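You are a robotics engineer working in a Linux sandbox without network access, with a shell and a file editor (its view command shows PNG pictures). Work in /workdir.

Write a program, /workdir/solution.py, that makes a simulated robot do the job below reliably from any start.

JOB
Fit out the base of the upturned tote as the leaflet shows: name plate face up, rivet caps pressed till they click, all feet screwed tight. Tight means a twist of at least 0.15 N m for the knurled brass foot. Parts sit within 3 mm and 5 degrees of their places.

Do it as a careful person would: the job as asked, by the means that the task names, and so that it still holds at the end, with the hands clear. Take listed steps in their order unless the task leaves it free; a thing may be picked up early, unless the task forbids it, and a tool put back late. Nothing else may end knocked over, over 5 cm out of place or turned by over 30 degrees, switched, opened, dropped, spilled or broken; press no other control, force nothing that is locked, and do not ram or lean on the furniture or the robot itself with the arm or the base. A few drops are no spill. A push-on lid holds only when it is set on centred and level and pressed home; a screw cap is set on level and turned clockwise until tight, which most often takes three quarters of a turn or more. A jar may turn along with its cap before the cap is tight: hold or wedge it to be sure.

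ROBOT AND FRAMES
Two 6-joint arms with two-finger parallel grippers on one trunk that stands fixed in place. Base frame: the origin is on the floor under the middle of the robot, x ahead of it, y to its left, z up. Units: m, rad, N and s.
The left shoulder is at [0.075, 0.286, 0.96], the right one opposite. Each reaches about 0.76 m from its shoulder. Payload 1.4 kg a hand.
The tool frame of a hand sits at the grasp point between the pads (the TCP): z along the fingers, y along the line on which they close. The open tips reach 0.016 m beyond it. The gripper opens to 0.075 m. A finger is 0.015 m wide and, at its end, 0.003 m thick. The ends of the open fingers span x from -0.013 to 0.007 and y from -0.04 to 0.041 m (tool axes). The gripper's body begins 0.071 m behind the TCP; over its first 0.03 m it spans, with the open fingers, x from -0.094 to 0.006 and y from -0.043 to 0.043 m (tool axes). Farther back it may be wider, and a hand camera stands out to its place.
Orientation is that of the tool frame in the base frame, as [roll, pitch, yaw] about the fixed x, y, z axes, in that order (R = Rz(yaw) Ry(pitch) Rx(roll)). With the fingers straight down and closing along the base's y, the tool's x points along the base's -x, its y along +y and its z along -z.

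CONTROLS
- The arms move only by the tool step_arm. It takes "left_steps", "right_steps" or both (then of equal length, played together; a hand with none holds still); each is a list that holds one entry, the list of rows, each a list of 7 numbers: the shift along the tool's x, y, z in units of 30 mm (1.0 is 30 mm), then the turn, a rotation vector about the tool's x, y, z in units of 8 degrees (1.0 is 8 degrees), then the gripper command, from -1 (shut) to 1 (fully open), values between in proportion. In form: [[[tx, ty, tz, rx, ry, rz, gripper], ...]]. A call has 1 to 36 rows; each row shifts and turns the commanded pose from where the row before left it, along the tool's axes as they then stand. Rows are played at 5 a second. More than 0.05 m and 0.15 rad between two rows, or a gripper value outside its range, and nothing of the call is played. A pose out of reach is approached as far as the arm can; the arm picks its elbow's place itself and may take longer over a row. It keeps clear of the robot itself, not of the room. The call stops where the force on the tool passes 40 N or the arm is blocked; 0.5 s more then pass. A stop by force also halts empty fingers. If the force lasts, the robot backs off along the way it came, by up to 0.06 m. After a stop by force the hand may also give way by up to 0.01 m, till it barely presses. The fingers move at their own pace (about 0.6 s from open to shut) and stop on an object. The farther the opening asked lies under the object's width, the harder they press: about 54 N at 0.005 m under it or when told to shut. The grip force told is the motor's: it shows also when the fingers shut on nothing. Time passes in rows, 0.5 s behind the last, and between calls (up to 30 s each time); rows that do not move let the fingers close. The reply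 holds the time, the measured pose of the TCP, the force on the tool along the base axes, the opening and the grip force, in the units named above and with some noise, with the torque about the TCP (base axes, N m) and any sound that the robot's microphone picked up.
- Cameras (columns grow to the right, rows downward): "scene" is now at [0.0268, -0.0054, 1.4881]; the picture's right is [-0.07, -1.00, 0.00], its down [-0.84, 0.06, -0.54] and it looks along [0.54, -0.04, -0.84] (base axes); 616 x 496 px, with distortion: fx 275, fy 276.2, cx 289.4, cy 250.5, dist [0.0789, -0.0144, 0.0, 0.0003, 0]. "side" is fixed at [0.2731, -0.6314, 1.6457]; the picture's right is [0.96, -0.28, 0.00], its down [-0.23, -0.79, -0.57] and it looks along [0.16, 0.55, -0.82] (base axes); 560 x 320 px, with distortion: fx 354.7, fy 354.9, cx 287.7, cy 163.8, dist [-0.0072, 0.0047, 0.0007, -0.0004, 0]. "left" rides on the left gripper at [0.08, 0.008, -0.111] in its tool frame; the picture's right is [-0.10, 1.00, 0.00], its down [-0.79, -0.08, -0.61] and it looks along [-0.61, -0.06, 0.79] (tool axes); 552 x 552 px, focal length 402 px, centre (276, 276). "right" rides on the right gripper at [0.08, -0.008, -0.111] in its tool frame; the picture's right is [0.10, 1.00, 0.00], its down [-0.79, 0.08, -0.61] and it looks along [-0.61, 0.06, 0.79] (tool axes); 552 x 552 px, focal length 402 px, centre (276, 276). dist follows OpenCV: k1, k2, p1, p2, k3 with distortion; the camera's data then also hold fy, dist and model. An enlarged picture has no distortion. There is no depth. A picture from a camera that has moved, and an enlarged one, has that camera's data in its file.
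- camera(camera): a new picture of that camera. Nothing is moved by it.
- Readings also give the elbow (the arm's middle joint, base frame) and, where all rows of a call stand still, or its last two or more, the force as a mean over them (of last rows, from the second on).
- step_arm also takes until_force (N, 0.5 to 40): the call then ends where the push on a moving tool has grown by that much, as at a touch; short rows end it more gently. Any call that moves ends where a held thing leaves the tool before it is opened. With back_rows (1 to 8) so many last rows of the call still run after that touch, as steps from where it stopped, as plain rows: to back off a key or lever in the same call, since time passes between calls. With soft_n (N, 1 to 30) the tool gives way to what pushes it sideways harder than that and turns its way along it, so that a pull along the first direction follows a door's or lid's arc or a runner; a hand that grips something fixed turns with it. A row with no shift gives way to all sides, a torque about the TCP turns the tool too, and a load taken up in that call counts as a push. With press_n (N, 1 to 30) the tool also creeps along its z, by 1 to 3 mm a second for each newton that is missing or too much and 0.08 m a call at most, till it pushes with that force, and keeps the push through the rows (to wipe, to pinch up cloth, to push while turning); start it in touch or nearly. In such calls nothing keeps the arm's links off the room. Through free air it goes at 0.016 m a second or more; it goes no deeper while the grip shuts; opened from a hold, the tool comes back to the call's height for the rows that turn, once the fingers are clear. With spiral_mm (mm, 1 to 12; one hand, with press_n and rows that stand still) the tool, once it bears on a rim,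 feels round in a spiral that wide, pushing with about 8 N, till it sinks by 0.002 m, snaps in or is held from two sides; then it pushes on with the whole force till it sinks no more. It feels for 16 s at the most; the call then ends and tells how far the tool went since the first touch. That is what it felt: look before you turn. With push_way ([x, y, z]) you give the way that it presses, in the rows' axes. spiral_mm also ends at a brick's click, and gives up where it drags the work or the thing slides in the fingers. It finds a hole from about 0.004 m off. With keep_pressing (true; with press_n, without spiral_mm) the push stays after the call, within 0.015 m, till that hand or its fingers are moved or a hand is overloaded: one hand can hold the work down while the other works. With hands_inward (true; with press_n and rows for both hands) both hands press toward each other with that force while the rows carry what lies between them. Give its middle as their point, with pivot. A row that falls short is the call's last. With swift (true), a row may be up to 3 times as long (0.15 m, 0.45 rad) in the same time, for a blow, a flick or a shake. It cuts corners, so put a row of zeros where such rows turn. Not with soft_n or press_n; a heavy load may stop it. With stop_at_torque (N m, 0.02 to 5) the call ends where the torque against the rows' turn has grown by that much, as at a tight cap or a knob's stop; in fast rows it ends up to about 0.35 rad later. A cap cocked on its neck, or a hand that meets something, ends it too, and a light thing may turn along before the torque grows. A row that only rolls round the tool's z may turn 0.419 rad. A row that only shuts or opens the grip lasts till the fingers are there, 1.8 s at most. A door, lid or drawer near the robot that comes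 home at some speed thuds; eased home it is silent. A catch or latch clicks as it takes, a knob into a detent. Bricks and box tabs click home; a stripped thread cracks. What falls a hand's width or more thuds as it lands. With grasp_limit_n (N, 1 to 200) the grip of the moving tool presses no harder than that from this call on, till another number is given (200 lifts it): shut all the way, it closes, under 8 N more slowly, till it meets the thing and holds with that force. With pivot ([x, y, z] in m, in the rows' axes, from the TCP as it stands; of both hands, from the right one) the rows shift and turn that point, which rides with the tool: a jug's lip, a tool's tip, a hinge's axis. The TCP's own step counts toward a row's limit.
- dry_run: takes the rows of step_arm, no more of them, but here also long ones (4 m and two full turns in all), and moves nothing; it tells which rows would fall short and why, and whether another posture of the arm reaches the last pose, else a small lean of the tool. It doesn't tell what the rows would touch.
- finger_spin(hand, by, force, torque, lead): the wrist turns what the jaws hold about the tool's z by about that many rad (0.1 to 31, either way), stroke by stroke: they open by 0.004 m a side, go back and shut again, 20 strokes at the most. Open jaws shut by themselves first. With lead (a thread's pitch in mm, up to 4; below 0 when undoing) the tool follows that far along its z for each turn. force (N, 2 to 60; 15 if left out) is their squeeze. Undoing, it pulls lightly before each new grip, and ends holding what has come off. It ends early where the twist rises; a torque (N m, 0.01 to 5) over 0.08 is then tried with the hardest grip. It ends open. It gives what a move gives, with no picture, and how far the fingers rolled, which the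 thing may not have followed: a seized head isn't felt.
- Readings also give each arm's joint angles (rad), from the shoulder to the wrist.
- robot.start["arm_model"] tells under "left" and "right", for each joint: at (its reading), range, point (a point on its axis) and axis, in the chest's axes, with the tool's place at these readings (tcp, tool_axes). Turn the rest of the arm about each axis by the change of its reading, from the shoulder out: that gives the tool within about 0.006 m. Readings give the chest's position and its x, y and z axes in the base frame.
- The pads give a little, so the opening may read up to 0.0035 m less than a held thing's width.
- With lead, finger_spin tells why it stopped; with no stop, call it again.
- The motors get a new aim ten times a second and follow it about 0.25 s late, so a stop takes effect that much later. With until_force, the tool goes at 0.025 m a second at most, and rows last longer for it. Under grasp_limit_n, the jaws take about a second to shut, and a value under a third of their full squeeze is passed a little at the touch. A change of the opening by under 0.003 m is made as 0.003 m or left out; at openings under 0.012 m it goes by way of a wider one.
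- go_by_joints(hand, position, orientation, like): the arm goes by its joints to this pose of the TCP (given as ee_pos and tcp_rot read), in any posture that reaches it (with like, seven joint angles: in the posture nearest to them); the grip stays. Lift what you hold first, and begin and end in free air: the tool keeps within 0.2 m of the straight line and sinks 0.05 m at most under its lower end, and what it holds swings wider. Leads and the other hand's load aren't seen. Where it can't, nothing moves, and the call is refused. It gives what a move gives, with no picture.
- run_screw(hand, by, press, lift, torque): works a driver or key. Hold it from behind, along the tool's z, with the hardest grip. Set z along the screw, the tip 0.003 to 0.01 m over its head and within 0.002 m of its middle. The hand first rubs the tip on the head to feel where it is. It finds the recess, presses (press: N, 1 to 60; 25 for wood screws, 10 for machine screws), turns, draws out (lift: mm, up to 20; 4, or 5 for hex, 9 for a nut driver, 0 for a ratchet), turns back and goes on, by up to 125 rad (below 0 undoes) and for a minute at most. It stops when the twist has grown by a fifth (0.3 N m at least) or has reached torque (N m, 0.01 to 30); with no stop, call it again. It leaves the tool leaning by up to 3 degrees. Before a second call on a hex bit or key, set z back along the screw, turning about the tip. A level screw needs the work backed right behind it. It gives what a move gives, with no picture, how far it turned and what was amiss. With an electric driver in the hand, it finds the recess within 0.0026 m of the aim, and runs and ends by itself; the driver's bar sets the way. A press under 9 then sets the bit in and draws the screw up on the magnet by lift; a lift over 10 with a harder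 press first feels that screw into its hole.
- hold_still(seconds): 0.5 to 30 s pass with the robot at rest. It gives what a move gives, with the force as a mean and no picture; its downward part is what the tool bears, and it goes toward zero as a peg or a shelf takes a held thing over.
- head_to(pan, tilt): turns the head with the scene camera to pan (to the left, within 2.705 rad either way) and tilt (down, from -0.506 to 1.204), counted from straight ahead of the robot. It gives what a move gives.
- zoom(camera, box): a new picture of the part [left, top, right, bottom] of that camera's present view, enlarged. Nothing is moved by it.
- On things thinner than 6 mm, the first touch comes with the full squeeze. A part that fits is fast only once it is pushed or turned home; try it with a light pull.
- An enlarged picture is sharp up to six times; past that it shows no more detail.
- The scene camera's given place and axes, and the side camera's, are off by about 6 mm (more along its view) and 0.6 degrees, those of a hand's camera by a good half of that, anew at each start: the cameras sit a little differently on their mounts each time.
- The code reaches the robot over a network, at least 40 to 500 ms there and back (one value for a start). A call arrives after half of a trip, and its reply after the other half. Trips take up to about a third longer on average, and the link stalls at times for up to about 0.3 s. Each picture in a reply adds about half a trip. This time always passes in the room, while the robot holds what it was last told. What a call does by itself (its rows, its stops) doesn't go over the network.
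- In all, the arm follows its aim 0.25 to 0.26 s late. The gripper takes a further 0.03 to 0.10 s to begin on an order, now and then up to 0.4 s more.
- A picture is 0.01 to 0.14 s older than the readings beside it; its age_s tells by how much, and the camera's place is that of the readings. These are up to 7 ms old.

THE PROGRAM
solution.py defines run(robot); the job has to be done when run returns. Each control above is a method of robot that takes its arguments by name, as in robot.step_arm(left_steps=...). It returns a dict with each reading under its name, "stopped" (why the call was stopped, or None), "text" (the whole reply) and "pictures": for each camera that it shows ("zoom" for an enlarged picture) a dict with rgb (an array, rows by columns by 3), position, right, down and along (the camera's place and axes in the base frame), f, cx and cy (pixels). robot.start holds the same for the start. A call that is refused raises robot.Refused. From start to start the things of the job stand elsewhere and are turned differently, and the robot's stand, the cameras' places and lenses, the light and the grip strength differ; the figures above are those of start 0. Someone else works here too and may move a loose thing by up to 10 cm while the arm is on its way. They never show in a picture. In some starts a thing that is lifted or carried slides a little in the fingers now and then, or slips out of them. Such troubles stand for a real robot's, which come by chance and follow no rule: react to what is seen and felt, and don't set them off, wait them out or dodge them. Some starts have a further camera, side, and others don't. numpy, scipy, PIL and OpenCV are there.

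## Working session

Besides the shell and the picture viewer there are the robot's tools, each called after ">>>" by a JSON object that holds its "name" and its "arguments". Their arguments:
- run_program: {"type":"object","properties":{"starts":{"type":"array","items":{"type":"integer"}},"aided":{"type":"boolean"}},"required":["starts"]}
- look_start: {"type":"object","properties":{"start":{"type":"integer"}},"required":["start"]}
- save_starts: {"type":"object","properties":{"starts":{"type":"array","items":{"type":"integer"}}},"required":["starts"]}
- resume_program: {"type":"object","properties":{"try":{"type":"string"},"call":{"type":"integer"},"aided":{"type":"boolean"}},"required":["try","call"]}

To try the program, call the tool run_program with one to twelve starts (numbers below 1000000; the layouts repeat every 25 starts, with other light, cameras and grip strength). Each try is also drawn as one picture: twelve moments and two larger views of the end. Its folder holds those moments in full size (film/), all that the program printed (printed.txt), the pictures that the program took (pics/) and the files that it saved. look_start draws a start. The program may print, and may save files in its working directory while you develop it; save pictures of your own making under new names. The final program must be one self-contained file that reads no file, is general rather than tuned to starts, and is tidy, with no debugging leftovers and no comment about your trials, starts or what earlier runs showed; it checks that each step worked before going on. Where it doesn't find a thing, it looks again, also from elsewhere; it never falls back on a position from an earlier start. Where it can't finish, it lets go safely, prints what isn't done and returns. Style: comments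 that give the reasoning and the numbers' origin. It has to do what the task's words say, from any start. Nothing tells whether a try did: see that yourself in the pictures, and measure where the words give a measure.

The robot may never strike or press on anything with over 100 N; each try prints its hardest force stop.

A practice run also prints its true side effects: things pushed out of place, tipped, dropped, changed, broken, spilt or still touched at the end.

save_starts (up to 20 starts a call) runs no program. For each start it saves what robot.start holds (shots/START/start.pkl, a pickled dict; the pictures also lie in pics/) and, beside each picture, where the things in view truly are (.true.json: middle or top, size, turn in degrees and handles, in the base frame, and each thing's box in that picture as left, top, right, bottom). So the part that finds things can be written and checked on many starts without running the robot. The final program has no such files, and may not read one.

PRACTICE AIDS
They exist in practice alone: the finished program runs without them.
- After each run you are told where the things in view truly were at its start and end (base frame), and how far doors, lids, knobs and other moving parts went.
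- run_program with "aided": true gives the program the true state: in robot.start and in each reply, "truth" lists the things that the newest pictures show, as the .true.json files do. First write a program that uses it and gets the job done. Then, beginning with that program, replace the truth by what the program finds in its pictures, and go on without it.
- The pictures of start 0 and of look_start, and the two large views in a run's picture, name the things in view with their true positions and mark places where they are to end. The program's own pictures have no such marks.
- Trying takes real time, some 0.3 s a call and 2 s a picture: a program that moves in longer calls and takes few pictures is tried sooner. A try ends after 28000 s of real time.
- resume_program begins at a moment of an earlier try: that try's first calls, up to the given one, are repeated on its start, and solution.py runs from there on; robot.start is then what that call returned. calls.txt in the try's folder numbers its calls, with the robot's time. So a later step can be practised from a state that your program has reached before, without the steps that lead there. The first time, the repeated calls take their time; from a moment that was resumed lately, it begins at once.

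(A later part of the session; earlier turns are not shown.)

```bash
cd /workdir && cat src/j_work.py
```

```text
# ---------------------------------------------------------------------------------------------------------------
# The handwork
# ---------------------------------------------------------------------------------------------------------------
HOLD_N = 40
TWIST_N = 38                            # the pads slip on a foot's rim at about 0.011 m times this, which spares the thread
TIGHT_NM = 0.22                         # half as much again as is asked, on top of the joints' friction


def pin_tips(kind):
    return (POST if kind in (PLATE, CAP) else STUD).height


def bell(x, sigma):
    return np.exp(-0.5 * (x / sigma) ** 2) / (sigma * np.sqrt(2 * np.pi))


class Sighting:
    """How the camera may misjudge a held part's holes against their pins, as weighted samples. It sees them about 1 mm too
    near, give or take 1.2 mm and at times much more, and 0.5 mm off across its line of sight. Places are in the tote's
    axes: sideways from the pins, and over the leather."""

    def __init__(self, kind, rest, S, sight):
        draw, n, holes = np.random.default_rng(0), 5000, np.array(kind.holes or [np.zeros(3)])
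        self.errors = (0.0012 * draw.standard_t(3, (n, 1, 1)) - 0.001) * sight + 0.0005 * draw.normal(size=(n, 1, 3))
        self.errors = self.errors + 0.006 * np.abs(holes[:, :1]) * draw.normal(size=(n, len(holes), 2)) @ S[:3, 1:3].T
        self.weights = np.full(n, 1 / n)
        self.tips, self.rest = pin_tips(kind), min(rest, pin_tips(kind) - 0.003)

    def finds(self, places):
        """For each sample and hole, the chance that the pin's tip finds it: it does from 1.4 mm off."""
        return 0.95 / (1 + (np.linalg.norm(places[..., :2] - self.errors[..., :2], axis=-1) / 0.0014) ** 4)

    def best(self):
        """The places that are likeliest to be over the pins, and the height at which the part seems to meet their tips."""
        places = self.errors[np.random.default_rng(0).choice(len(self.weights), 150, p=self.weights), :, :2]
        return (places[np.argmax(self.finds(places[:, None]).prod(2) @ self.weights)],
                self.tips + self.weights @ self.errors[..., 2].mean(1))

    def learn(self, landed, ended):
        """Takes in where the holes met the pins' tips and where they ended up. Returns the chance that all are on: then
        they have slid to the pins and sunk. Otherwise they have stayed where they landed, one at least at the tips' height."""
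        found, true = self.finds(landed), ended - self.errors
        top, span = true[..., 2].max(1), self.tips - self.rest
        sunk = np.interp(top, (self.rest - 0.0012, self.rest, self.tips - 0.001), (0, 2 / span, 0))
        on = found.prod(1) * sunk * bell(np.linalg.norm(true[..., :2], axis=-1).mean(1), 0.0005) * bell(0, 0.0005)
        slid = np.linalg.norm((ended - landed)[:, :2], axis=1).mean()
        off = ((1 - found.prod(1)) * np.where(true[..., 2] < self.tips - 0.003, found, 1).prod(1)
               * bell(top - self.tips, 0.0005) * np.mean([bell(slid, s) * bell(0, s) for s in (0.0006, 0.0015)]))
        odd = 0.01 / 0.006 ** 3         # one dab in a hundred ends anywhere within some millimetres
        chance = self.weights @ on / (self.weights @ (on + off + odd))
        self.weights = self.weights * (on + off + odd) / (self.weights @ (on + off + odd))
        return chance


class Work(Survey):
    def spot(self, arm, part, known=False):
        """Looks at a loose part from the hand that hovers over it. If it is not there, it is forgotten."""
        kind = part.kind
        view = self.look_at(arm, kind, part.T, 0.018)
        score, seen = self.bench.recognise(kind, view, part.T @ frame(p=kind.height / 2 * UP), known)
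        self.note("spot", kind.name, round(score, 2), seen.middle - part.middle, round(np.degrees(seen.tilt)))
        if score < 0.5:
            self.bench.loose.remove(part)
            raise Trouble(f"the {kind.name} is not where it was")
        part.T, part.covariance = seen.T, seen.covariance

    def pick(self, arm, part, grip):
        """Takes a part, unless it turns out to lie so that the grip has to be chosen anew."""
        kind, axis = part.kind, part.T[:3, 2]
        self.jaws(arm, opening(kind))
        self.reach_for(arm, shifted(grip(part.T), HOVER * UP))
        self.spot(arm, part, known=True)
        if norm(part.T[:3, 2] - axis) > 0.15 or np.isinf(strain(arm, grip(part.T), opening(kind) - 0.003, self.obstacles(arm, part))):
            return
        self.grasp(arm, part, grip, (HOVER / 2, 0.0))

    def grasp(self, arm, part, grip, heights):
        """Comes down on a part, with a look from each of the heights, and lifts it."""
        kind = part.kind
        for height in heights:
            self.settle(arm, shifted(grip(part.T), height * UP), 0.002, 0.002)
            part.loosen(0.0003, 0.0003)
            part.refine(self.look_at(arm, kind, part.T, 0.008), 0.003)
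        self.settle(arm, grip(part.T), 0.001, 0.001)
        self.jaws(arm, 0.0, grasp_limit_n=HOLD_N)
        self.bench.loose.remove(part)
        self.H = squared(kind, inv(arm.tool) @ part.T)
        part.loosen(0.0004, 0.0003, 0.015, 0.0 if kind.round else 0.015)
        self.held, self.taken_from, part.T = part, part.T, self.H
        self.rise(arm)
        self.see_held(arm)

    def release(self, arm):
        self.ease_off(arm)
        part, self.held = self.held, None
        part.T = arm.tool @ self.H
        self.jaws(arm, opening(part.kind))
        return part

    def put_down(self, arm, S):
        """Sets the held part down at S, and looks how it has come to lie. On its side it would roll away, so there it is
        kept between the fingers, looked at with the hand upright, and taken again from as far toward its top as can be."""
        kind = self.held.kind
        self.reach_for(arm, shifted(S @ inv(self.H), HOVER * UP))
        P, _ = on_floor(kind, shifted(S @ inv(self.H), -0.0005 * UP), min(BOARD_Z, lowest(kind, S)))
        self.settle(arm, shifted(P, 0.003 * UP), 0.002)
        self.bear(arm, [(P, 0), (P, 1)], self.H[:3, 3])
        part = self.release(arm)
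        self.bench.loose.append(part)
        if abs(S[2, 2]) < 0.65:
            self.call("hold_still", seconds=1.0)
            self.swing_round(arm, part, lambda P: abs(P[2, 0]))
            self.spot(arm, part)
            grip = abs(part.T[2, 2]) < 0.65 and self.swing_round(arm, part, lambda P: abs(lean_in_hand(inv(P) @ part.T)))
            if grip:
                return self.grasp(arm, part, grip, (0.002,))
        self.rise(arm)
        self.spot(arm, part)

    def swing_round(self, arm, part, cost):
        """Swings the open hand round a part that lies on its side between the fingers, to the grip whose tool pose costs
        least. Returns that grip, or None if there is no room."""
        kind, now, boxes = part.kind, arm.tool, self.obstacles(arm, part)
        facing = np.arctan2(-now[0, 1], now[1, 1])
        yaw = facing + wrap(np.arctan2(part.T[1, 2], part.T[0, 2]) - facing, np.pi)
        poses = [round_grip(kind, part.T, attitude(yaw, lean)) for lean in LEANS]
        _, best = cheapest([(3 * cost(P), (P,)) for P in poses], lambda P: strain(arm, P, opening(kind), boxes))
        if best is None:
            return None
        self.go(arm, [now] + [shifted(round_grip(kind, part.T, P[:3, :3]), 0.002 * UP) for P in line(now, best[0], turn=0.08)])
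        return functools.partial(round_grip, kind, R=best[0][:3, :3])

    def holes(self, arm, S):
        """Where the held part's holes are on the tote: sideways from their places at S, and over the leather."""
        holes = self.held.kind.holes or [np.zeros(3)]
        return apply(inv(self.bench.tote.T) @ arm.tool @ self.H, holes) - apply(S, holes) * (1, 1, 0)

    def pose_for(self, S, aims, height):
        """The tool's pose that puts the held part's holes at aims from their places at S, at that height."""
        turn = 0.0 if len(aims) == 1 else (aims[0] - aims[1]) @ S[:2, 1] / (2 * self.held.kind.holes[0][0])
        return self.bench.tote.T @ frame(rot_z(turn) @ S[:3, :3], (*(S[:2, 3] + aims.mean(0)), height)) @ inv(self.H)

    def set_on(self, arm, S):
        """Lets the held part down on its pins toward S, its pose on the tote. The camera's error is as large as the holes'
        play, so the part is dabbed down, each time at the likeliest place left. The arm is so soft that a miss costs only
        two newtons, and the height at which it stops tells of the camera's error."""
        kind = self.held.kind
        self.reach_for(arm, shifted(self.bench.tote.T @ S @ inv(self.H), HOVER * UP))
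        view = self.see_tote(arm)
        self.see_held(arm, view)
        # A cap stands 2 mm proud till it is pressed, and fingertips that reach under a part meet the leather before it does.
        rest = S[2, 3] + max(0.002 * (kind is CAP), on_floor(kind, S @ inv(self.H), -0.001)[1])
        sighting = Sighting(kind, rest, S, self.bench.tote.T[:3, :3].T @ unit(apply(arm.tool, self.H[:3, 3]) - view.T[:3, 3]))
        for _ in range(14):
            aims, level = sighting.best()
            for _ in range(2):
                self.settle(arm, self.pose_for(S, aims, level + 0.005), 0.0007, 0.002, apply(self.H, kind.holes or [np.zeros(3)]))
                self.see_held(arm, self.see_tote(arm))
                over = self.holes(arm, S)
                if np.linalg.norm(over[:, :2] - aims, axis=1).max() < 0.0012:
                    break
            self.note("aim", aims, "over", over)
            self.rise(arm, level - 0.001 - over[:, 2].mean(), 0.002)
            landed = self.holes(arm, S)
            self.rise(arm, -0.007, 0.002)
            self.see_held(arm, self.see_tote(arm))
            chance = sighting.learn(landed, self.holes(arm, S))
            self.note("dab", landed, self.holes(arm, S), round(chance, 2))
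            if chance > 0.92:
                return self.sink(arm, S)
            self.rise(arm, 0.013)
        raise Trouble(f"the {kind.name} does not go on")

    def sink(self, arm, S):
        """Bears lightly on the part, which is on its pins, till it sinks no more."""
        for _ in range(4):
            holes = self.holes(arm, S)
            P = self.pose_for(S, holes[:, :2], max(holes[:, 2].mean() - 0.002, S[2, 3]))
            self.bear(arm, [(P, 4)] * 2, self.H[:3, 3])
            self.note("sink", self.holes(arm, S))
            if holes[:, 2].mean() - self.holes(arm, S)[:, 2].mean() < 0.0005:
                return

    def see_seated(self, arm, kind, at):
        """The pose on the tote of a part that should be on its pins near the pose at, or None if it is not. The pins
        fix its place, so that the slanting view tells its height, to 2 mm. Only a slab can lie on their tips."""
        view = self.see_tote(arm)
        part = Thing(kind, self.bench.tote.T @ at, 0.0005, 0.003, 0.03, 0.0 if kind.round else 0.005)
        found = part.refine(view, 0.004) and present(kind, view, part.T)
        if kind.round and not found:
            view = self.look_at(arm, kind, part.T, 0.008)
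            found = part.refine(view, 0.004) and present(kind, view, part.T)
        seen = inv(self.bench.tote.T) @ part.T
        self.note("seated", kind.name, found, seen[:3, 3], round(np.degrees(np.arccos(min(1, seen[2, 2]))), 1))
        on_pins = apply(seen, kind.holes or [np.zeros(3)])[:, 2].max() < pin_tips(kind) * (1.0 if kind.round else 0.55)
        return seen if found and on_pins and norm((seen - at)[:2, 3]) < 0.0025 else None

    def stance(self, pose, width, lean=0.0):
        """The arm and attitude that serve best for the tool's pose(attitude), leaning about as much as is asked."""
        boxes = {arm: self.obstacles(arm) for arm in self.arms.values()}
        _, best = cheapest([(lean_cost(other - lean) + 0.3 * (arm is not self.working), (arm, attitude(yaw, other)))
                            for yaw in YAWS for other in LEANS for arm in boxes],
                           lambda arm, R: strain(arm, pose(R), width, boxes[arm]))
        if best is None:
            raise Trouble("a place on the tote is out of reach")
        return best

    def press(self, at):
        """Bears with the shut fingertips on the cap at a pose on the tote, harder and harder till it is heard to snap.
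        It takes up to 25 N, and the robot stops by itself at 40 N."""
        def pose(R):
            return shifted(slab_grip(CAP, R, 0.0, -CAP.height), (self.bench.tote.T @ at)[:3, 3])

        arm, R = self.stance(lambda R: shifted(pose(R), 0.001 * UP), 0.0)
        self.jaws(arm, opening(CAP))
        self.reach_for(arm, shifted(pose(R), HOVER * UP))
        self.see_tote(arm)
        self.jaws(arm, 0.0)
        P = pose(R)
        self.settle(arm, shifted(P, 0.004 * UP))
        point = apply(inv(P) @ self.bench.tote.T @ at, CAP.height * UP)
        self.bear(arm, [(shifted(P, 0.002 * UP), 0), (P, 0), (P, 3)], point)
        for force in (12, 19, 26, 33):
            stopped = self.bear(arm, [(P, force - 3), (P, force), (P, force)], point)
            self.note("press", force, arm.force[2], (inv(P) @ arm.tool)[:3, 3], self.snapped, stopped)
            if stopped or self.snapped:
                break
        self.rise(arm)
        self.jaws(arm, opening(CAP))

    def swing(self, at, goal):
        """Lifts one end of the tote just off the board by the stud at a pose on it, and carries that stud to the point
        goal. The tote is too heavy to slide or to lift whole; an end takes about 15 N. The force is built up from what
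        is missing to a point that runs a little ahead, at about the arm's own stiffness, so that nothing jumps."""
        def pose(R):
            return round_grip(STUD, self.bench.tote.T @ at, R)

        arm, R = self.stance(pose, opening(STUD), rad(20))      # leaning leaves the wrist room to give
        self.jaws(arm, opening(STUD))
        self.reach_for(arm, shifted(pose(R), HOVER * UP))
        way = goal - (self.bench.tote.T @ at)[:3, 3]
        self.see_tote(arm)
        self.settle(arm, pose(R))
        self.jaws(arm, 0.0, grasp_limit_n=50)
        if not self.gripping(arm, STUD):
            raise Trouble("the stud is not in the hand")
        start, stood, point, pull = arm.tool, self.bench.tote.T, FINGERTIPS[0], 8 * UP
        for _ in range(35):
            gone = apply(arm.tool, point) - apply(start, point)
            left = (way - gone) * (1, 1, 0)
            self.bench.tote.T = shifted(stood, gone * (0.6, 0.6, 0))        # roughly, till it is looked at again
            self.note("swing", gone, pull / 1000, arm.force / 1000)
            if norm(left) < 0.003 or norm(pull[:2]) > 13 or pull[2] > 23:
                break
            step = left * min(1.0, 0.004 / norm(left)) * (gone[2] > 0.002 or pull[2] > 15)
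            lag = step if norm(pull[:2]) == 0 else ahead - gone * (1, 1, 0)
            ahead = gone * (1, 1, 0) + step
            pull = pull + 250 * lag + 300 * (0.005 - gone[2]) * UP
            if self.bear(arm, [(shifted(start, ahead + 0.003 * UP), 0)], point, pull):
                break
        for share in (0.6, 0.3, 0.0):
            self.bear(arm, [(shifted(start, gone * (1, 1, 0)), 0)], point, share * pull[2] * UP)
        self.ease_off(arm)
        self.jaws(arm, opening(STUD))
        self.rise(arm)

    def screw(self, at):
        """Turns the foot that sits at a pose on the tote clockwise, stroke by stroke, till it is down and tight."""
        bench = self.bench
        level = frame(p=(bench.tote.T @ at)[:3, 3])
        boxes = {arm: self.obstacles(arm, at) for arm in self.arms.values()}
        cost, lean, first, last, arm = min(((*stroke(arm, level, boxes[arm]), arm) for arm in boxes), key=lambda way: way[0])
        if np.isinf(cost):
            raise Trouble("the foot is out of reach")
        self.note("stroke", arm.hand, round(cost, 2), *np.degrees([lean, first, last]).round())
        yaws = np.linspace(first, last, round((first - last) / rad(10)) + 1)

        def poses(at):
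            return [round_grip(FOOT, frame(p=(bench.tote.T @ at)[:3, 3]), attitude(yaw, lean)) for yaw in yaws]

        self.jaws(arm, opening(FOOT))
        self.reach_for(arm, shifted(poses(at)[0], HOVER * UP))
        seat, turned, stops = at, 0.0, 0
        while turned < 8 * 2 * np.pi and stops < 7:
            at = self.see_seated(arm, FOOT, frame(p=(*seat[:2, 3], at[2, 3])))
            if at is None:
                raise Trouble("the foot is not on its stud")
            # The thread takes four turns and 4 mm. The oftener the foot has stood fast, the less its height is doubted.
            if stops >= 2 and (turned > 3.5 * 2 * np.pi or at[2, 3] < RUNNER.height + 0.0005 * (stops + 1)):
                return self.rise(arm)
            path = poses(at)
            self.settle(arm, path[0], 0.001, 0.0012)
            self.jaws(arm, 0.0, grasp_limit_n=TWIST_N)
            point, before = apply(inv(path[0]) @ bench.tote.T, at[:3, 3]), arm.tool
            force = 4 if turned < 2 * np.pi else 2      # to start the thread; later it would only make slipping pads sink
            self.bear(arm, [(path[0], force)], point)
            stopped = self.bear(arm, [(P, force) for P in path[1:]], point, stop_at_torque=TIGHT_NM)
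            turn = -rotvec(arm.tool[:3, :3] @ before[:3, :3].T)[2]
            self.note("turn", round(turned / 2 / np.pi, 2), round(np.degrees(turn)), stopped, arm.torque, arm.force / 1000, arm.width, arm.squeeze)
            turned += max(turn, 0.3)
            stops = stops + 1 if stopped and (stops == 0 or turn < 0.6) else 0
            self.ease_off(arm)
            self.jaws(arm, opening(FOOT))
            self.go(arm, [arm.tool] + path[:max(1, round(turn / rad(10)))][::-1])
        raise Trouble("the foot does not come tight")

    def note(self, *words):
        pass
```

```bash
cd /workdir && cat src/k_job.py
```

```text
# ---------------------------------------------------------------------------------------------------------------
# The job
# ---------------------------------------------------------------------------------------------------------------
ALL_FITTED = [(kind, seat) for kind, seats in STEPS.items() for seat in seats]
TOTE_SHIFT = 0.037                      # with its scatter, this keeps the tote within the 5 cm that it may be out of place
HARD = 2.2                              # the cost of a grip at the very end of both reach and room


class Job(Work):
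    def __init__(self, robot):
        super().__init__(robot)
        self.home = None                # where the tote stood at first
        self.swung = False              # whether it has been moved by the robot since the scene camera last saw it
        self.roomy = False              # whether all that is left to do is known to be within reach

    def reach(self, p):
        return min(norm((p - arm.base)[:2]) for arm in self.arms.values())

    def hardest_first(self, seats):
        return sorted(seats, key=lambda seat: -self.reach((self.bench.tote.T @ seat)[:3, 3]))

    def plan(self, part, seat=None):
        seat = self.hardest_first(STEPS[part.kind])[-1] if seat is None else seat
        return Plan({arm: self.obstacles(arm, part) for arm in self.arms.values()}, self.bench, part, seat)

    def close_to_tote(self):
        return [part for part in self.bench.loose
                if part.kind.round and (np.abs(apply(inv(self.bench.tote.T), part.middle)[:2]) < TOTE_HALF + 0.16).all()]

    def take_costs(self, part, totes):
        """The cost of the best grip on a part, for each of some lists of boxes that the tote may fill."""
        best, width = np.full(len(totes), np.inf), opening(part.kind)
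        boxes = {arm: self.obstacles(arm, part, tote=False) for arm in self.arms.values()}
        for (own, grip), arm in itertools.product(sorted(grips(part.kind, part.T), key=lambda entry: entry[0]), boxes):
            cost = own + strain(arm, grip(part.T), width, boxes[arm]) if own < best.max() else np.inf
            if cost < best.max():
                q = arm.solve(grip(part.T))
                tight, roomy = (arm_hull(arm, q, width, caution=caution) for caution in (0.09, 0.2))
                best = np.array([old if old <= cost or gap(tight, tote) < 0 else min(old, cost + 0.4 * (gap(roomy, tote) < 0))
                                 for old, tote in zip(best, totes)])
        return best

    def place_for_tote(self, around, shift=TOTE_SHIFT):
        """Where, near the pose around, the tote should stand for its studs and the parts round it to be within reach; and
        the cost of the hardest grip then. A part can be taken in its turn, or be set aside before or after the move."""
        bench = self.bench
        places = [bench.tote.T] + [shifted(around, shift * rot_z(way)[:, 0]) @ frame(rot_z(turn))
                                   for way in rad([90, 135, 180, 225, 270]) for turn in rad([0, -15, 15])]
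        fixed = bench.fixtures() + [box_round(part.kind, part.T) for part in bench.loose if not part.kind.round]
        rim = np.array([(x, y, BOARD_Z - TOTE_Z) for x in np.linspace(-1, 1, 15) * PLINTH_HALF[0]
                        for y in np.linspace(-1, 1, 9) * PLINTH_HALF[1]])
        places = places[:1] + [T for T in places[1:] if bench.inside_board(T[:3, 3]) > 0.07
                               and gap(np.c_[apply(T, rim), np.full(len(rim), 0.012)], fixed) > 0]
        # Strokes get short from 0.55 m on, and there are none beyond 0.61 m.
        costs = np.array([sum((max(0.0, self.reach(p) - 0.55) / 0.025) ** 2 for p in apply(T, STUDS))
                          + (T is not places[0]) * (3 + 3 * abs(heading(inv(places[0]) @ T))) for T in places])
        astray = inv(around) @ places[0]
        costs[0] += 100 * (norm(astray[:2, 3]) > shift + 0.008 or abs(heading(astray)) > rad(24))
        totes = [bench.tote_boxes(T, fitted) for fitted in (bench.fitted, ALL_FITTED) for T in places]
        efforts = [np.zeros(len(places))]
        for part in self.close_to_tote():
            early, late = self.take_costs(part, totes).reshape(2, -1)
            efforts.append(np.minimum(np.minimum(late, np.minimum(early, early[0]) + 0.4), 10))
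        best = int(np.argmin(costs + 2 * np.sum(efforts, 0)))
        self.note("places", (costs + 2 * np.sum(efforts, 0)).round(1).tolist(), np.array(efforts)[:, best].round(2).tolist())
        return places[best], np.max(efforts, 0)[best]

    def set_aside(self, goal):
        """Moves the parts to free spots that would be hard, or harder, to take once the tote stands at goal with all fitted."""
        bench = self.bench
        for part in self.close_to_tote():
            for _ in range(3):
                now, later = self.take_costs(part, [bench.tote_boxes(bench.tote.T, bench.fitted), bench.tote_boxes(goal, ALL_FITTED)])
                plan = self.plan(part)
                way = plan.taking(part.T, plan.resting)[1] if later > min(now + 0.4, HARD / 2) else None
                self.note("aside", part.kind.name, part.T[:3, 3], round(now, 2), round(later, 2), bool(way))
                if way is None:
                    break
                self.pick(way[0], part, way[1])
                if self.held:
                    self.lay_off()
                    break

    def lay_off(self):
        for _ in range(4):
            _, S = self.plan(self.held).resting(self.working, self.H)
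            self.put_down(self.working, self.taken_from if S is None else S)
            if not self.held:
                return
        raise Trouble(f"the {self.held.kind.name} does not come to stand")

    def walk_tote(self, goal):
        """Brings each end of the tote to its place in turn. The other end stays or is dragged behind."""
        bench = self.bench
        ends = [vec(way * PLINTH_HALF[0], 0, 0) for way in (1, -1)]
        for _ in range(4):
            T = bench.tote.T
            misses = apply(goal, ends) - apply(T, ends)
            self.note("walk", misses)
            studs = [at for kind, at in bench.landmarks() if kind is STUD and norm(misses[int(at[0, 3] < 0)]) > 0.008]
            if not studs:
                return
            # The leading end, and there the leading stud: lifting by that one balances the pull, which would tip the tote.
            at = max(studs, key=lambda at: (T[:3, :3] @ (at[:3, 3] * (1, 3, 0)) + 3 * misses[int(at[0, 3] < 0)]) @ misses[int(at[0, 3] < 0)])
            lifted, resting = ends[::1 if at[0, 3] > 0 else -1]
            along = (apply(goal, lifted) - apply(T, resting)) * lifted[0]
            after = flat(*apply(goal, lifted), np.arctan2(along[1], along[0])) @ frame(p=-lifted)
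            at = shifted(at, RUNNER.height * UP * any(kind is RUNNER for kind, _ in bench.fitted))
            self.swung = True
            self.swing(at, (after @ at)[:3, 3])
            self.check_tote()

    def move_tote(self, goal):
        self.note("room", (goal - self.bench.tote.T)[:2, 3], round(np.degrees(heading(inv(self.bench.tote.T) @ goal))))
        self.bench.reserved = self.bench.tote_boxes(goal, [])
        self.set_aside(goal)
        if norm(unnudge(inv(goal) @ self.bench.tote.T) * (1, 1, 0, 0, 0, 0.1)) > 0.01:
            self.walk_tote(goal)
            self.set_aside(self.bench.tote.T)

    def make_room(self):
        """Brings the tote into easy reach. If it would still hem a part in, it first goes farther till that is got out."""
        self.home = self.bench.tote.T if self.home is None else self.home
        goal, hardest = self.place_for_tote(self.home)
        if hardest > HARD:
            farther, then = self.place_for_tote(goal, 0.06)
            if then < hardest - 0.5:
                self.move_tote(farther)
                goal, _ = self.place_for_tote(self.home)
        self.move_tote(goal)
        self.roomy = True

    def choose(self, kind, seat):
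        """The arm, the loose part and the grip that serve a seat best."""
        plans = [self.plan(part, seat) for part in self.bench.loose if part.kind is kind]
        ways = [(*plan.taking(plan.part.T, plan.seating), plan.part) for plan in plans]
        if all(way[0] > Plan.DETOUR + 1 for way in ways):
            ways += [(*plan.taking(plan.part.T, plan.going_on), plan.part) for plan in plans]
        cost, way, part = min(ways, key=lambda way: way[0], default=(np.inf, None, None))
        if way is None:
            self.roomy = False
            raise Trouble(f"no {kind.name} is within reach")
        self.note("choose", kind.name, part.T[:3, 3], way[0].hand, round(cost, 2), round(np.degrees(lean_in_hand(inv(way[1](part.T)) @ part.T))))
        return way[0], part, way[1]

    def bring(self, kind, seat):
        """Gets a part onto the pins of a seat."""
        for _ in range(12):
            if not self.held:
                self.pick(*self.choose(kind, seat))
                continue
            arm = self.working
            cost, (to_seat, S) = self.plan(self.held, seat).going_on(arm, self.H)
            self.note("going on", round(cost, 2), to_seat, round(np.degrees(lean_in_hand(self.H))))
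            if S is None:
                raise Trouble(f"the {kind.name} cannot be brought on as it is held")
            if not to_seat:
                self.put_down(arm, S)
                continue
            self.set_on(arm, S)
            self.release(arm)
            self.bench.fitted.append((kind, seat))
            self.bench.unfinished = True
            return self.rise(arm)
        raise Trouble(f"no {kind.name} gets to its seat")

    def finish(self, kind, seat):
        """Checks that a part is on the pins of its seat, and presses or screws it home."""
        bench = self.bench
        for presses in range(4):
            at = self.see_seated(self.working, kind, seat)
            if at is None:
                raise Trouble(f"the {kind.name} is not on its pins")
            # A cap stands 2 mm proud before it snaps. One that has borne the full force twice may have done so unheard.
            if kind is not CAP or self.snapped or presses >= 2 and at[2, 3] < seat[2, 3] + 0.001:
                break
            self.press(shifted(seat, 0.0015 * UP))
        else:
            raise Trouble("the cap does not snap")
        if kind is FOOT:
            self.screw(bench.fitted[-1][1])
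            bench.fitted[-1] = kind, frame(p=(*seat[:2, 3], RUNNER.height))
        bench.unfinished = False

    def get_clear(self):
        """Leaves the working hand empty and over the work."""
        arm = self.working
        self.ease_off(arm)
        if not self.held or not self.gripping(arm, self.held.kind):
            self.held = None
            self.jaws(arm, min(JAW_OPEN, arm.width + 2 * CLEAR * (arm.squeeze > 5)))
        if gap(arm_hull(arm, arm.q, arm.width), self.obstacles(arm)) < 0.015:
            self.rise(arm)
        if self.held:
            self.lay_off()

    def check_tote(self):
        """If someone has moved the tote, that is where it belongs from now on."""
        before = self.bench.tote.T
        self.find_tote()
        if self.home is not None and not self.swung and norm((self.bench.tote.T - before)[:2, 3]) > 0.025:
            self.home = self.bench.tote.T @ inv(flat(*before[:2, 3], TOTE_Z, heading(before))) @ self.home
            self.roomy = False
        self.swung = False

    def check_seat(self, kind, seat):
        """Looks whether a part sits on the pins of a seat, as it may after a slip."""
        bench = self.bench
        if not bench.unfinished:
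            bench.fitted.append((kind, seat))
            bench.unfinished = True
        arm, _ = self.go_to_view(self.merits(kind, bench.tote.T @ seat)[0])
        if arm is None or self.see_seated(arm, kind, seat) is None:
            bench.fitted.pop()
            bench.unfinished = False

    def fit(self, kind, seat):
        """Fits one part. After a trouble the hand is cleared and everything is looked at anew. Returns whether it is done."""
        bench, self.snapped = self.bench, False
        for attempt in range(12):
            try:
                if attempt:
                    self.get_clear()
                    self.check_tote()
                    if bench.unfinished or kind in bench.missing():
                        self.check_seat(kind, seat)
                if bench.missing():
                    self.roomy = False
                    self.search()
                if not bench.unfinished:
                    if not self.roomy:
                        self.make_room()
                    self.bring(kind, seat)
                self.finish(kind, seat)
                return True
            except (Trouble, self.robot.Refused) as trouble:
                print(f"Fitting a {kind.name}: {trouble}.")
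                if self.aim:
                    self.aim[0].setbacks.append(self.aim[1])
                self.aim = None
        return False

    def do(self):
        """The leaflet's steps in their order. Each part rests on those before it, so the first failure ends the job."""
        try:
            self.find_bench()
            for arm in self.arms.values():
                self.calibrate(arm)
            for kind, seats in STEPS.items():
                for seat in self.hardest_first(seats):
                    if not self.fit(kind, seat):
                        raise Trouble(f"a {kind.name} could not be fitted")
        except (Trouble, self.robot.Refused) as trouble:
            print(f"Giving up: {trouble}.")
        for step in [self.get_clear] + [functools.partial(self.park, arm) for arm in self.arms.values()]:
            try:
                step()
            except (Trouble, self.robot.Refused) as trouble:
                print(f"Clearing the hands: {trouble}.")
        done = [kind for kind, _ in self.bench.fitted[:len(self.bench.fitted) - self.bench.unfinished]]
        undone = [f"{len(seats) - done.count(kind)} x {kind.name}" for kind, seats in STEPS.items() if done.count(kind) < len(seats)]
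        print("Not fitted: " + ", ".join(undone) + "." if undone else "All parts are fitted.")


def run(robot):
    Job(robot).do()
```

```bash
cd /workdir && cat src/h_bench.py
```

```text
# ---------------------------------------------------------------------------------------------------------------
# What stands where, and which grips and stances there are
# ---------------------------------------------------------------------------------------------------------------
def box_round(kind, T, margin=0.002):
    """The upright box round a part."""
    level = flat(0, 0, 0, heading(T))
    corners = apply(inv(level) @ T, kind.corners)
    low, high = corners.min(0), corners.max(0)
    return box(level @ frame(p=(low + high) / 2), (high - low)[:2] / 2 + margin, low[2] - 0.01, high[2] + margin / 2)


def balls_round(kind, T):
    """Balls that cover a part."""
    reach = kind.half[0] - kind.half[1]
    centres = [(x, 0, kind.height / 2) for x in np.linspace(-reach, reach, 1 + int(reach / 0.008))]
    return np.c_[apply(T, centres), np.full(len(centres), kind.half[1] + 0.001)]


# The leaflet's steps in their order, with the seats on the tote. A foot's seat is where it sits before it is turned.
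STEPS = {PLATE: [frame()], CAP: [frame(p=post + PLATE.height * UP) for post in POSTS],
         RUNNER: [frame(p=(0, stud[1], 0)) for stud in STUDS[:2]], FOOT: [frame(p=stud + 0.0085 * UP) for stud in STUDS]}


class Bench:
    def __init__(self):
        self.board = None               # level frame, x along the board's length
        self.tote = None                # a Thing
        self.reserved = []              # boxes round the place that the tote is to be moved to
        self.loose = []                 # Things
        self.fitted = []                # (kind, pose on the tote)
        self.unfinished = False         # whether the last of these has yet to be pressed or screwed home

    def inside_board(self, p):
        """How far a point lies inside the board's edge."""
        return float((BOARD_HALF - np.abs(apply(inv(self.board), p)[:2])).min())

    def pins(self):
        return [(STUD, frame(p=p)) for p in STUDS] + [(POST, frame(p=p)) for p in POSTS]

    def landmarks(self):
        """The round things whose places on the tote are known: its bare pins, and finished caps and feet."""
        bare = [pin for pin in self.pins() if all(norm((pin[1] - at)[:2, 3]) > 0.01 for kind, at in self.fitted if kind.round)]
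        return bare + [(kind, at) for kind, at in self.fitted[:len(self.fitted) - self.unfinished] if kind.round]

    def tote_boxes(self, T, fitted):
        return ([box(T, PLINTH_HALF + 0.002, 0.7, PLINTH_Z), box(T, HANDLES_HALF, 0.7, HANDLES_Z),
                 box(T, TOTE_HALF + (0.002, 0.004), 0.7, T[2, 3])]
                + [box_round(kind, T @ at, 0.001) for kind, at in self.pins() + fitted])

    def fixtures(self):
        return [box(self.board @ frame(p=(x, y, 0)), half, 0.7, top) for x, y, half, top in FIXTURES]

    def small_boxes(self, without=None):
        return self.fixtures() + [box_round(part.kind, part.T) for part in self.loose if part is not without]

    def boxes(self, without=None, tote=True):
        """What is in a hand's way. One part may be left out: a loose one, or a fitted one by its pose."""
        if self.tote is None:           # till the bench has been seen, nothing on it is taken to be higher than the tote
            return FENCE + [box(flat(0.5, 0, 0, 0), (1, 1), 0.5, TOTE_Z + 0.02)]
        return (FENCE + [box(flat(0.5, 0, 0, 0), (1, 1), 0.5, TABLE_Z), box(self.board, BOARD_HALF, 0.5, BOARD_Z)]
                + self.tote_boxes(self.tote.T, [entry for entry in self.fitted if entry[1] is not without]) * tote
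                + self.small_boxes(without))

    def missing(self):
        """The kinds of which not all parts have been found."""
        found = [part.kind for part in self.loose] + [kind for kind, _ in self.fitted]
        return [kind for kind, seats in STEPS.items() if found.count(kind) < len(seats)]

    def taken(self, p):
        """Whether a point lies in a part that is already known, or in a pin."""
        known = [(part.kind, part.T) for part in self.loose]
        known += [(kind, self.tote.T @ at) for kind, at in self.pins() + self.fitted]
        return any(gap(np.r_[p, 0][None], [box_round(kind, T, 0.002)]) < 0.002 for kind, T in known)

    def behind_tote(self, eyes, points):
        """For each eye and each point, whether the tote stands between them."""
        eyes, points = apply(inv(self.tote.T), eyes)[:, None], apply(inv(self.tote.T), points)
        hidden = False
        for z in (0.005, -0.03, -0.065, -0.1):
            t = (z - points[:, 2:]) / np.maximum(eyes[..., 2:] - points[:, 2:], 1e-3)
            hidden = hidden | (t > 0.0)[..., 0] & (np.abs(points + t * (eyes - points))[..., :2] < TOTE_HALF + 0.004).all(-1)
        return hidden & (points[:, 2] < -0.01)

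    def postures(self, kind, T):
        """How a part seen near T may lie, as (orientation, height of what it lies on, doubt of tilt, doubt of spin)."""
        inside = self.inside_board(T[:3, 3])
        floors = [TOTE_Z] if T[2, 3] > 0.85 else [BOARD_Z] * (inside > -0.008) + [TABLE_Z] * (inside < 0.002)
        if not kind.round:
            R, on_slats = rot_z(heading(T)), gap(balls_round(kind, T), self.fixtures()) < -0.004
            levels = [REST_Z] if on_slats else floors + [TOTE_Z + pin.height for pin in (POST, STUD) if TOTE_Z in floors]
            # Or one end is propped up by about 12 mm: on a slat, a pin, the plinth or the board's edge.
            return ([(R, level, 0.01, 0.03) for level in levels]
                    + [(R @ rot([0, way * 0.006 / kind.half[0], 0]), floor, 0.06, 0.03) for floor in floors for way in (1, -1)])
        postures = [(rot([turn, 0, 0]), floor, 0.006, 0.0) for floor in floors for turn in (0, np.pi)]
        postures += [(rot_z(yaw) @ rot([0, tilt, 0]), floors[0], 0.04, 0.2)     # on its side, or on its shoulder
                     for yaw in YAWS[::3] for tilt in rad([90, 116 if kind is FOOT else 127])]
        if -0.02 < inside < 0.006:      # with one side on the board and the other on the table, a foot leans by 33 degrees
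            p = apply(inv(self.board), T[:3, 3])
            axis = np.argmin(BOARD_HALF - np.abs(p[:2]))
            postures.append((rot(np.cross(UP, self.board[:3, axis]) * np.sign(p[axis]) * rad(33)), TABLE_Z, 0.08, 0.08))
        return postures

    def recognise(self, kind, view, near, known=False):
        """(evidence, Thing) for the posture that best suits a picture of a part whose middle is expected at near. Some
        postures have the same outline; among those, the nearest to the expected one wins. If that is known from a better
        view, it takes clear evidence to overrule it."""
        eye, expected = view.T[:3, 3], near[:3, 2]

        def onto(T, floor):
            # Mostly along the line of sight; but in a flat view a millimetre of height would make many of distance.
            ray, up = unit(apply(T, (0, 0, kind.height / 2)) - eye), floor - lowest(kind, T)
            share = 1 / (1 + (0.5 / ray[2]) ** 2)
            return shifted(T, up * (share * ray / ray[2] + (1 - share) * UP))

        results = []
        for reach in (0.014, 0.006):    # the second round starts from the best of the first
            for R, floor, tilt, spin in self.postures(kind, near):
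                part = Thing(kind, onto(frame(R, near[:3, 3] - R[:, 2] * kind.height / 2), floor), reach / 2, 0.003, tilt, spin)
                T, _, share = fit_outline(kind, view, part.T, part.covariance, reach)
                level, afloat = tilt < 0.02, lowest(kind, T) - floor
                if kind.round:
                    score = evidence(kind, view, T) + 0.25 * max(0.0, T[:3, 2] @ expected) ** 2 - (afloat / 0.015) ** 2
                    score -= ((T[2, 2] - R[2, 2]) / 0.35) ** 2
                else:
                    score = 2.2 * share - (0.9 + (afloat / 0.015) ** 2 if level else 1.0 + (afloat / 0.006) ** 2)
                R = T[:3, :3] if not level else R if kind.round else rot_z(heading(T))
                part = Thing(kind, onto(frame(R, T[:3, 3]), floor), 0.001, 0.0005 + abs(afloat) / 2, tilt / 2, spin / 4)
                results.append((score, part))
            best = max(results, key=lambda result: result[0] + 0.4 * known * max(0.0, result[1].T[:3, 2] @ expected) ** 8)
            near = best[1].T @ frame(p=(0, 0, kind.height / 2))
        return best


HOVER = 0.028                           # every grip and every placing is come down to from this much higher
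CLEAR = 0.005                           # between each open finger and the part
LEANS = rad(np.arange(-35, 46, 5))      # beyond these the finger rail or the camera would touch what the part lies on
YAWS = rad(np.arange(-180, 180, 10))


def opening(kind):
    return 2 * (kind.half[1] + CLEAR)


def lean_cost(lean):
    """Leaning costs a little, and more once the camera's view gets too flat to show distance well."""
    return 0.3 * abs(lean) + 4 * max(0.0, lean - rad(25)) ** 2 + 4 * max(0.0, -lean - rad(20)) ** 2


def lean_in_hand(H):
    """The lean that the hand must have for a part that lies at H in it to be upright."""
    return float(np.arctan2(-H[0, 2], -H[2, 2]))


def lowest(kind, T):
    return float(apply(T, kind.corners)[:, 2].min())


def round_grip(kind, T, R):
    """Where a hand turned as R grips a round part at T: with the part's straight side as far inside the pads as can be,
    while the fingertips stay 1.5 mm off the floor and would not keep the part from being stood on its underside."""
    middle = apply(T, (0, 0, kind.band / 2))
    x, deep = np.meshgrid(np.arange(-0.005, 0.0061, 0.00025), np.arange(0.0005, 0.0051, 0.00025))
    limits = [(-R[2], middle[2] - lowest(kind, T) - 0.0015 - abs(R[2, 1]) * (opening(kind) / 2 + 0.003))]
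    if -0.4 < T[2, 2] < 0.9:
        limits.append((-R.T @ T[:3, 2], kind.band / 2 + 0.0015))
    beyond = np.max([(side - x) * down[0] + deep * down[2] - room for down, room in limits for side in (-0.006, 0.007)], 0)
    best = np.argmax(np.minimum(0.007 - x, x + 0.006) * deep - np.maximum(beyond, 0))
    return frame(R, middle - R @ vec(x.flat[best], 0, TIP_Z - deep.flat[best]))


def squared(kind, H):
    """How a part at H comes to lie when the pads close on it: midway between them and, if round, square to them."""
    middle = frame(p=(0.0 if kind.round else inv(H)[0, 3], 0, kind.band / 2))
    M = H @ middle
    turn = rot(np.cross(H[:3, 2], unit(H[:3, 2] * (1, 0, 1)))) if kind.round else np.eye(3)
    return frame(turn @ M[:3, :3], M[:3, 3] * (1, 0, 1)) @ inv(middle)


def slab_grip(kind, R, offset, under):
    """The tool in the frame of a plate or runner: its higher fingertip reaches that far under the underside."""
    corner = vec(np.interp(-R[2, 0], (-0.25, 0.25), (-0.006, 0.007)), 0, TIP_Z)
    dip = min((R @ vec(x, 0, TIP_Z))[2] for x in (-0.006, 0.007))
    p = vec(offset, 0, 0) - R @ corner
    return frame(R, (p[0], p[1], -under - dip - kind.half[1] * abs(R[2, 1])))


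def strain(arm, P, width, boxes):
    """The cost of working at the tool pose P, come down to from above: infinite if out of reach or room, else it grows
    with a nearly straight elbow, a joint near its end, earlier setbacks there, and things close by. The fingertips may
    brush what is below."""
    q = arm.solve(P, margin=0.06)
    if q is None or gap(arm_hull(arm, q, width, caution=0.06) + (0, 0, 0.0015, 0), boxes) < 0:
        return np.inf
    over = arm.solve(shifted(P, HOVER * UP), q)
    # The controls keep the hand's body about 65 mm from the robot's deck, and the camera's middle 45 mm.
    body = np.c_[apply(P, [(-0.044, 0, z) for z in (-0.03, -0.09, -0.15)] + [(0.083, 0, -0.113)]), [0.075] * 3 + [0.058]]
    if over is None or gap(body, FENCE[:1]) < 0:
        return np.inf
    to_end = np.minimum(q - arm.limits[0], arm.limits[1] - q)[[3, 4, 5]].min()
    setbacks = sum(norm(unnudge(inv(P) @ other) / np.repeat((0.08, 0.5), 3)) < 1 for other in arm.setbacks)
    return (1.5 * max(0.0, 0.95 - min(q[2], over[2])) + 2 * max(0.0, 0.25 - to_end) + 0.7 * setbacks
            + 0.4 * (gap(arm_hull(arm, q, width, caution=0.15), boxes) < 0))


def cheapest(options, cost):
    """(total cost, option) of the best of the options (own cost, option), or (inf, None)."""
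    best = (np.inf, None)
    for own, option in sorted(options, key=lambda entry: entry[0]):
        if own >= best[0]:
            break
        total = own + cost(*option)
        if total < best[0]:
            best = (total, option)
    return best


def on_floor(kind, P, floor):
    """The tool pose P, raised if need be for the open fingertips to stay 1 mm over the floor; and by how much."""
    reach = opening(kind) / 2 + 0.003
    short = max(0.0, floor + 0.001 - apply(P, [(x, y, TIP_Z) for x in (-0.006, 0.007) for y in (-reach, reach)])[:, 2].min())
    return shifted(P, short * UP), short


def seat_stance(arm, kind, H, seat, tote, boxes):
    """(cost, pose on the tote) for setting a part that lies at H in the hand onto its seat, turned as is easiest."""
    if abs(lean_in_hand(H)) > rad(48):
        return np.inf, None
    turns = YAWS if kind.round else (0.0, np.pi)
    rolls = (0.0,) if kind.round else rad([0, -5, 5])       # the holes are wide enough for a slab to go on a little askew

    def cost(S):
        P, short = on_floor(kind, tote @ S @ inv(H), tote[2, 3])
        return np.inf if short > 0.0065 else 60 * short + strain(arm, P, opening(kind), boxes)

    # Parts fit either way round, but the name reads as in the leaflet if the plate is not turned about.
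    total, option = cheapest([(3 * abs(roll) + (kind is PLATE and turn > 0), (seat @ frame(rot_z(turn) @ rot([roll, 0, 0])),))
                              for turn in turns for roll in rolls], cost)
    return total + lean_cost(lean_in_hand(H)), option and option[0]


def grips(kind, T):
    """(cost, grip) of the ways to take a part that lies at T. A grip gives the tool's pose for the part's pose."""
    if kind.round:
        for yaw, lean, tilt in itertools.product(YAWS, LEANS, rad([0, -10, 10])):      # tilting gains 4 cm of room
            R = attitude(yaw, lean, tilt)
            askew = abs(R[:, 1] @ T[:3, 2])         # the pads want the part's axis square to their closing line
            if askew < (0.3 if abs(T[2, 2]) > 0.7 else 0.15):
                yield lean_cost(lean) + 4 * askew + 4 * abs(tilt), functools.partial(round_grip, kind, R=R)
        return
    floor = max([TABLE_Z] + [z for z in (BOARD_Z, TOTE_Z) if z < lowest(kind, T) + 0.003])
    # A runner is best taken somewhat toward the camera's end, which brings that end and its hole into the picture.
    offsets = ({0.035: 0.0, 0.065: 0.4, 0.0: 0.6, -0.035: 0.9, -0.065: 1.2, 0.088: 1.4, -0.088: 1.8} if kind is RUNNER
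               else {0.0: 0.0, 0.028: 1.5, -0.028: 1.5})
    for back, (offset, cost) in itertools.product((0, np.pi), offsets.items()):
        x = -offset * np.cos(back)
        under = min(0.0025, apply(T, (x, 0, 0))[2] - floor - 0.0005)
        for lean, tilt in itertools.product(LEANS, rad([0, -5, 5, -10, 10] if under > 0.002 else [0])):
            G = slab_grip(kind, attitude(back, lean, tilt), x, under)
            yield cost + lean_cost(lean) + 4 * abs(tilt), lambda T, G=G: T @ G


def stroke(arm, foot, boxes):
    """(cost, lean, first yaw, last yaw) of the best clockwise stroke on a foot; the longer and more upright the better."""
    azimuth = np.arctan2(*(foot[:3, 3] - arm.base)[1::-1])
    yaws = azimuth + YAWS[::-1]
    best = (np.inf, None, None, None)
    for lean in sorted(LEANS[4:-1], key=abs):
        if lean_cost(lean) + 1 > best[0]:
            break
        G = inv(foot) @ round_grip(FOOT, foot, attitude(0, lean))
        costs = np.array([strain(arm, foot @ frame(rot_z(yaw)) @ G, opening(FOOT), boxes) for yaw in yaws])
        for first, steps in itertools.product(range(len(yaws)), range(3, 16)):
            if first + steps < len(yaws):
                cost = lean_cost(lean) + np.sqrt(15 / steps) + costs[first:first + steps + 1].max()
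                best = min(best, (cost, lean, yaws[first], yaws[first + steps]), key=lambda entry: entry[0])
    return best


class Plan:
    """The best way to get a part to a seat: straight there, or first to a free spot on the mat. That serves to pass it to
    the other arm, to take it anew at a better lean, and to turn it over, since the hand can lean through 80 degrees
    between taking and setting down: from upside down onto its side, and from its side onto its underside."""
    DETOUR = 1.5                        # the cost of setting a part down and taking it again

    def __init__(self, boxes, bench, part, seat):
        self.boxes, self.bench, self.part, self.kind, self.seat = boxes, bench, part, part.kind, seat
        self.known = {}

    def recall(self, work, arm, H):
        key = work.__name__, arm, round(lean_in_hand(H) / rad(2.5)) if self.kind.round else H.round(3).tobytes()
            self.known[key] = work(arm, H)
        return self.known[key][0]

    def seating(self, arm, H):
        return seat_stance(arm, self.kind, H, self.seat, self.bench.tote.T, self.boxes[arm])

    def taking(self, T, onward):
        """(cost, (arm, grip)) of the best way to take the part at T and go on with it."""
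        def cost(arm, grip):
            P = grip(T)
            own = strain(arm, P, opening(self.kind), self.boxes[arm])
            return own + self.recall(onward, arm, squared(self.kind, inv(P) @ T)) if np.isfinite(own) else own

        near = [arm for arm in self.boxes if norm((T[:3, 3] - arm.base)[:2]) < 0.67 + self.kind.half[0]]
        return cheapest([(own, (arm, grip)) for own, grip in grips(self.kind, T) for arm in near], cost)

    def spots(self, arm):
        """(cost from there on, pose) of some roomy places on the mat, in easy reach of an arm and of the one nearest to
        the seat. Reach is easiest at 0.36 m."""
        if arm in self.known:
            return self.known[arm]
        bench, kind = self.bench, self.kind
        things = bench.tote_boxes(bench.tote.T, []) + bench.reserved + bench.small_boxes(self.part)
        nearest = min(self.boxes, key=lambda other: norm(other.base - (bench.tote.T @ self.seat)[:3, 3]))
        places = []
        for x, y, yaw in itertools.product(np.arange(-0.33, 0.34, 0.03), np.arange(-0.12, 0.13, 0.03),
                                           [0.0] if kind.round else rad([0, 30, -30])):
            T = bench.board @ flat(x, y, 0, yaw)
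            balls = balls_round(kind, T)
            room = min(gap(balls, things), 0.03 + min(bench.inside_board(p) for p in balls[:, :3]) - kind.half[1])
            if room > 0.035 or not kind.round and room > 0.012:
                awkward = sum(abs(norm((T[:3, 3] - either.base)[:2]) - 0.36) for either in (arm, nearest))
                places.append((3 * awkward + 10 * max(0.0, 0.08 - room), T))
        chosen = self.known[arm] = []
        for own, T in sorted(places, key=lambda place: place[0]):
            if len(chosen) < 7 and all(norm(unnudge(inv(T) @ other) * (1, 1, 1, 0, 0, 0.1)) > 0.05 for _, other in chosen):
                chosen.append((own / 3 + self.taking(T, self.seating)[0], T))
        return chosen

    def resting(self, arm, H):
        """(cost, the part's pose) for setting it down."""
        kind, options = self.kind, []

        def cost(S, again):
            P, short = on_floor(kind, S @ inv(H), BOARD_Z)
            if short > 0.006:
                return np.inf
            total = 100 * short + strain(arm, P, opening(kind), self.boxes[arm])
            if again is not None and np.isfinite(total):
                total += min(2.0, strain(arm, round_grip(kind, S, again), opening(kind), self.boxes[arm]))
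            return total

        for onward, spot in self.spots(arm):
            if not kind.round:
                options += [(onward, (spot @ flat(0, 0, 0, turn), None)) for turn in (0, np.pi)]
                continue
            for lean in LEANS:
                tilt = wrap(lean - lean_in_hand(H))
                # It tips into a steady posture. From about 110 degrees on, its heavy top takes it all the way over.
                quarters = int(abs(tilt) > rad(45)) + int(abs(tilt) > rad(107))
                own = onward + 0.2 * lean_cost(lean) + 2 * abs(abs(tilt) - quarters * np.pi / 2) + 1.5 * self.DETOUR * quarters
                own += 10 * max(0.0, abs(tilt) - rad(100)) * (quarters == 1)
                for yaw in YAWS[::2]:
                    S = frame(attitude(yaw, lean) @ H[:3, :3], spot[:3, 3])
                    again = attitude(yaw, LEANS[-1 if tilt > 0 else 0]) if quarters else None
                    options.append((own, (shifted(S, (BOARD_Z - lowest(kind, S)) * UP), again)))
        total, option = cheapest(options, cost)
        return self.DETOUR + total, option and option[0]

    def going_on(self, arm, H):
        """(cost, (whether to the seat, pose on the tote or on the mat)) for a part that lies at H in the hand."""
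        cost, S = self.seating(arm, H)
        detour = self.resting(arm, H) if cost > self.DETOUR + 1 else (np.inf, None)
        return (cost, (True, S)) if cost <= detour[0] else (detour[0], (False, detour[1]))
```

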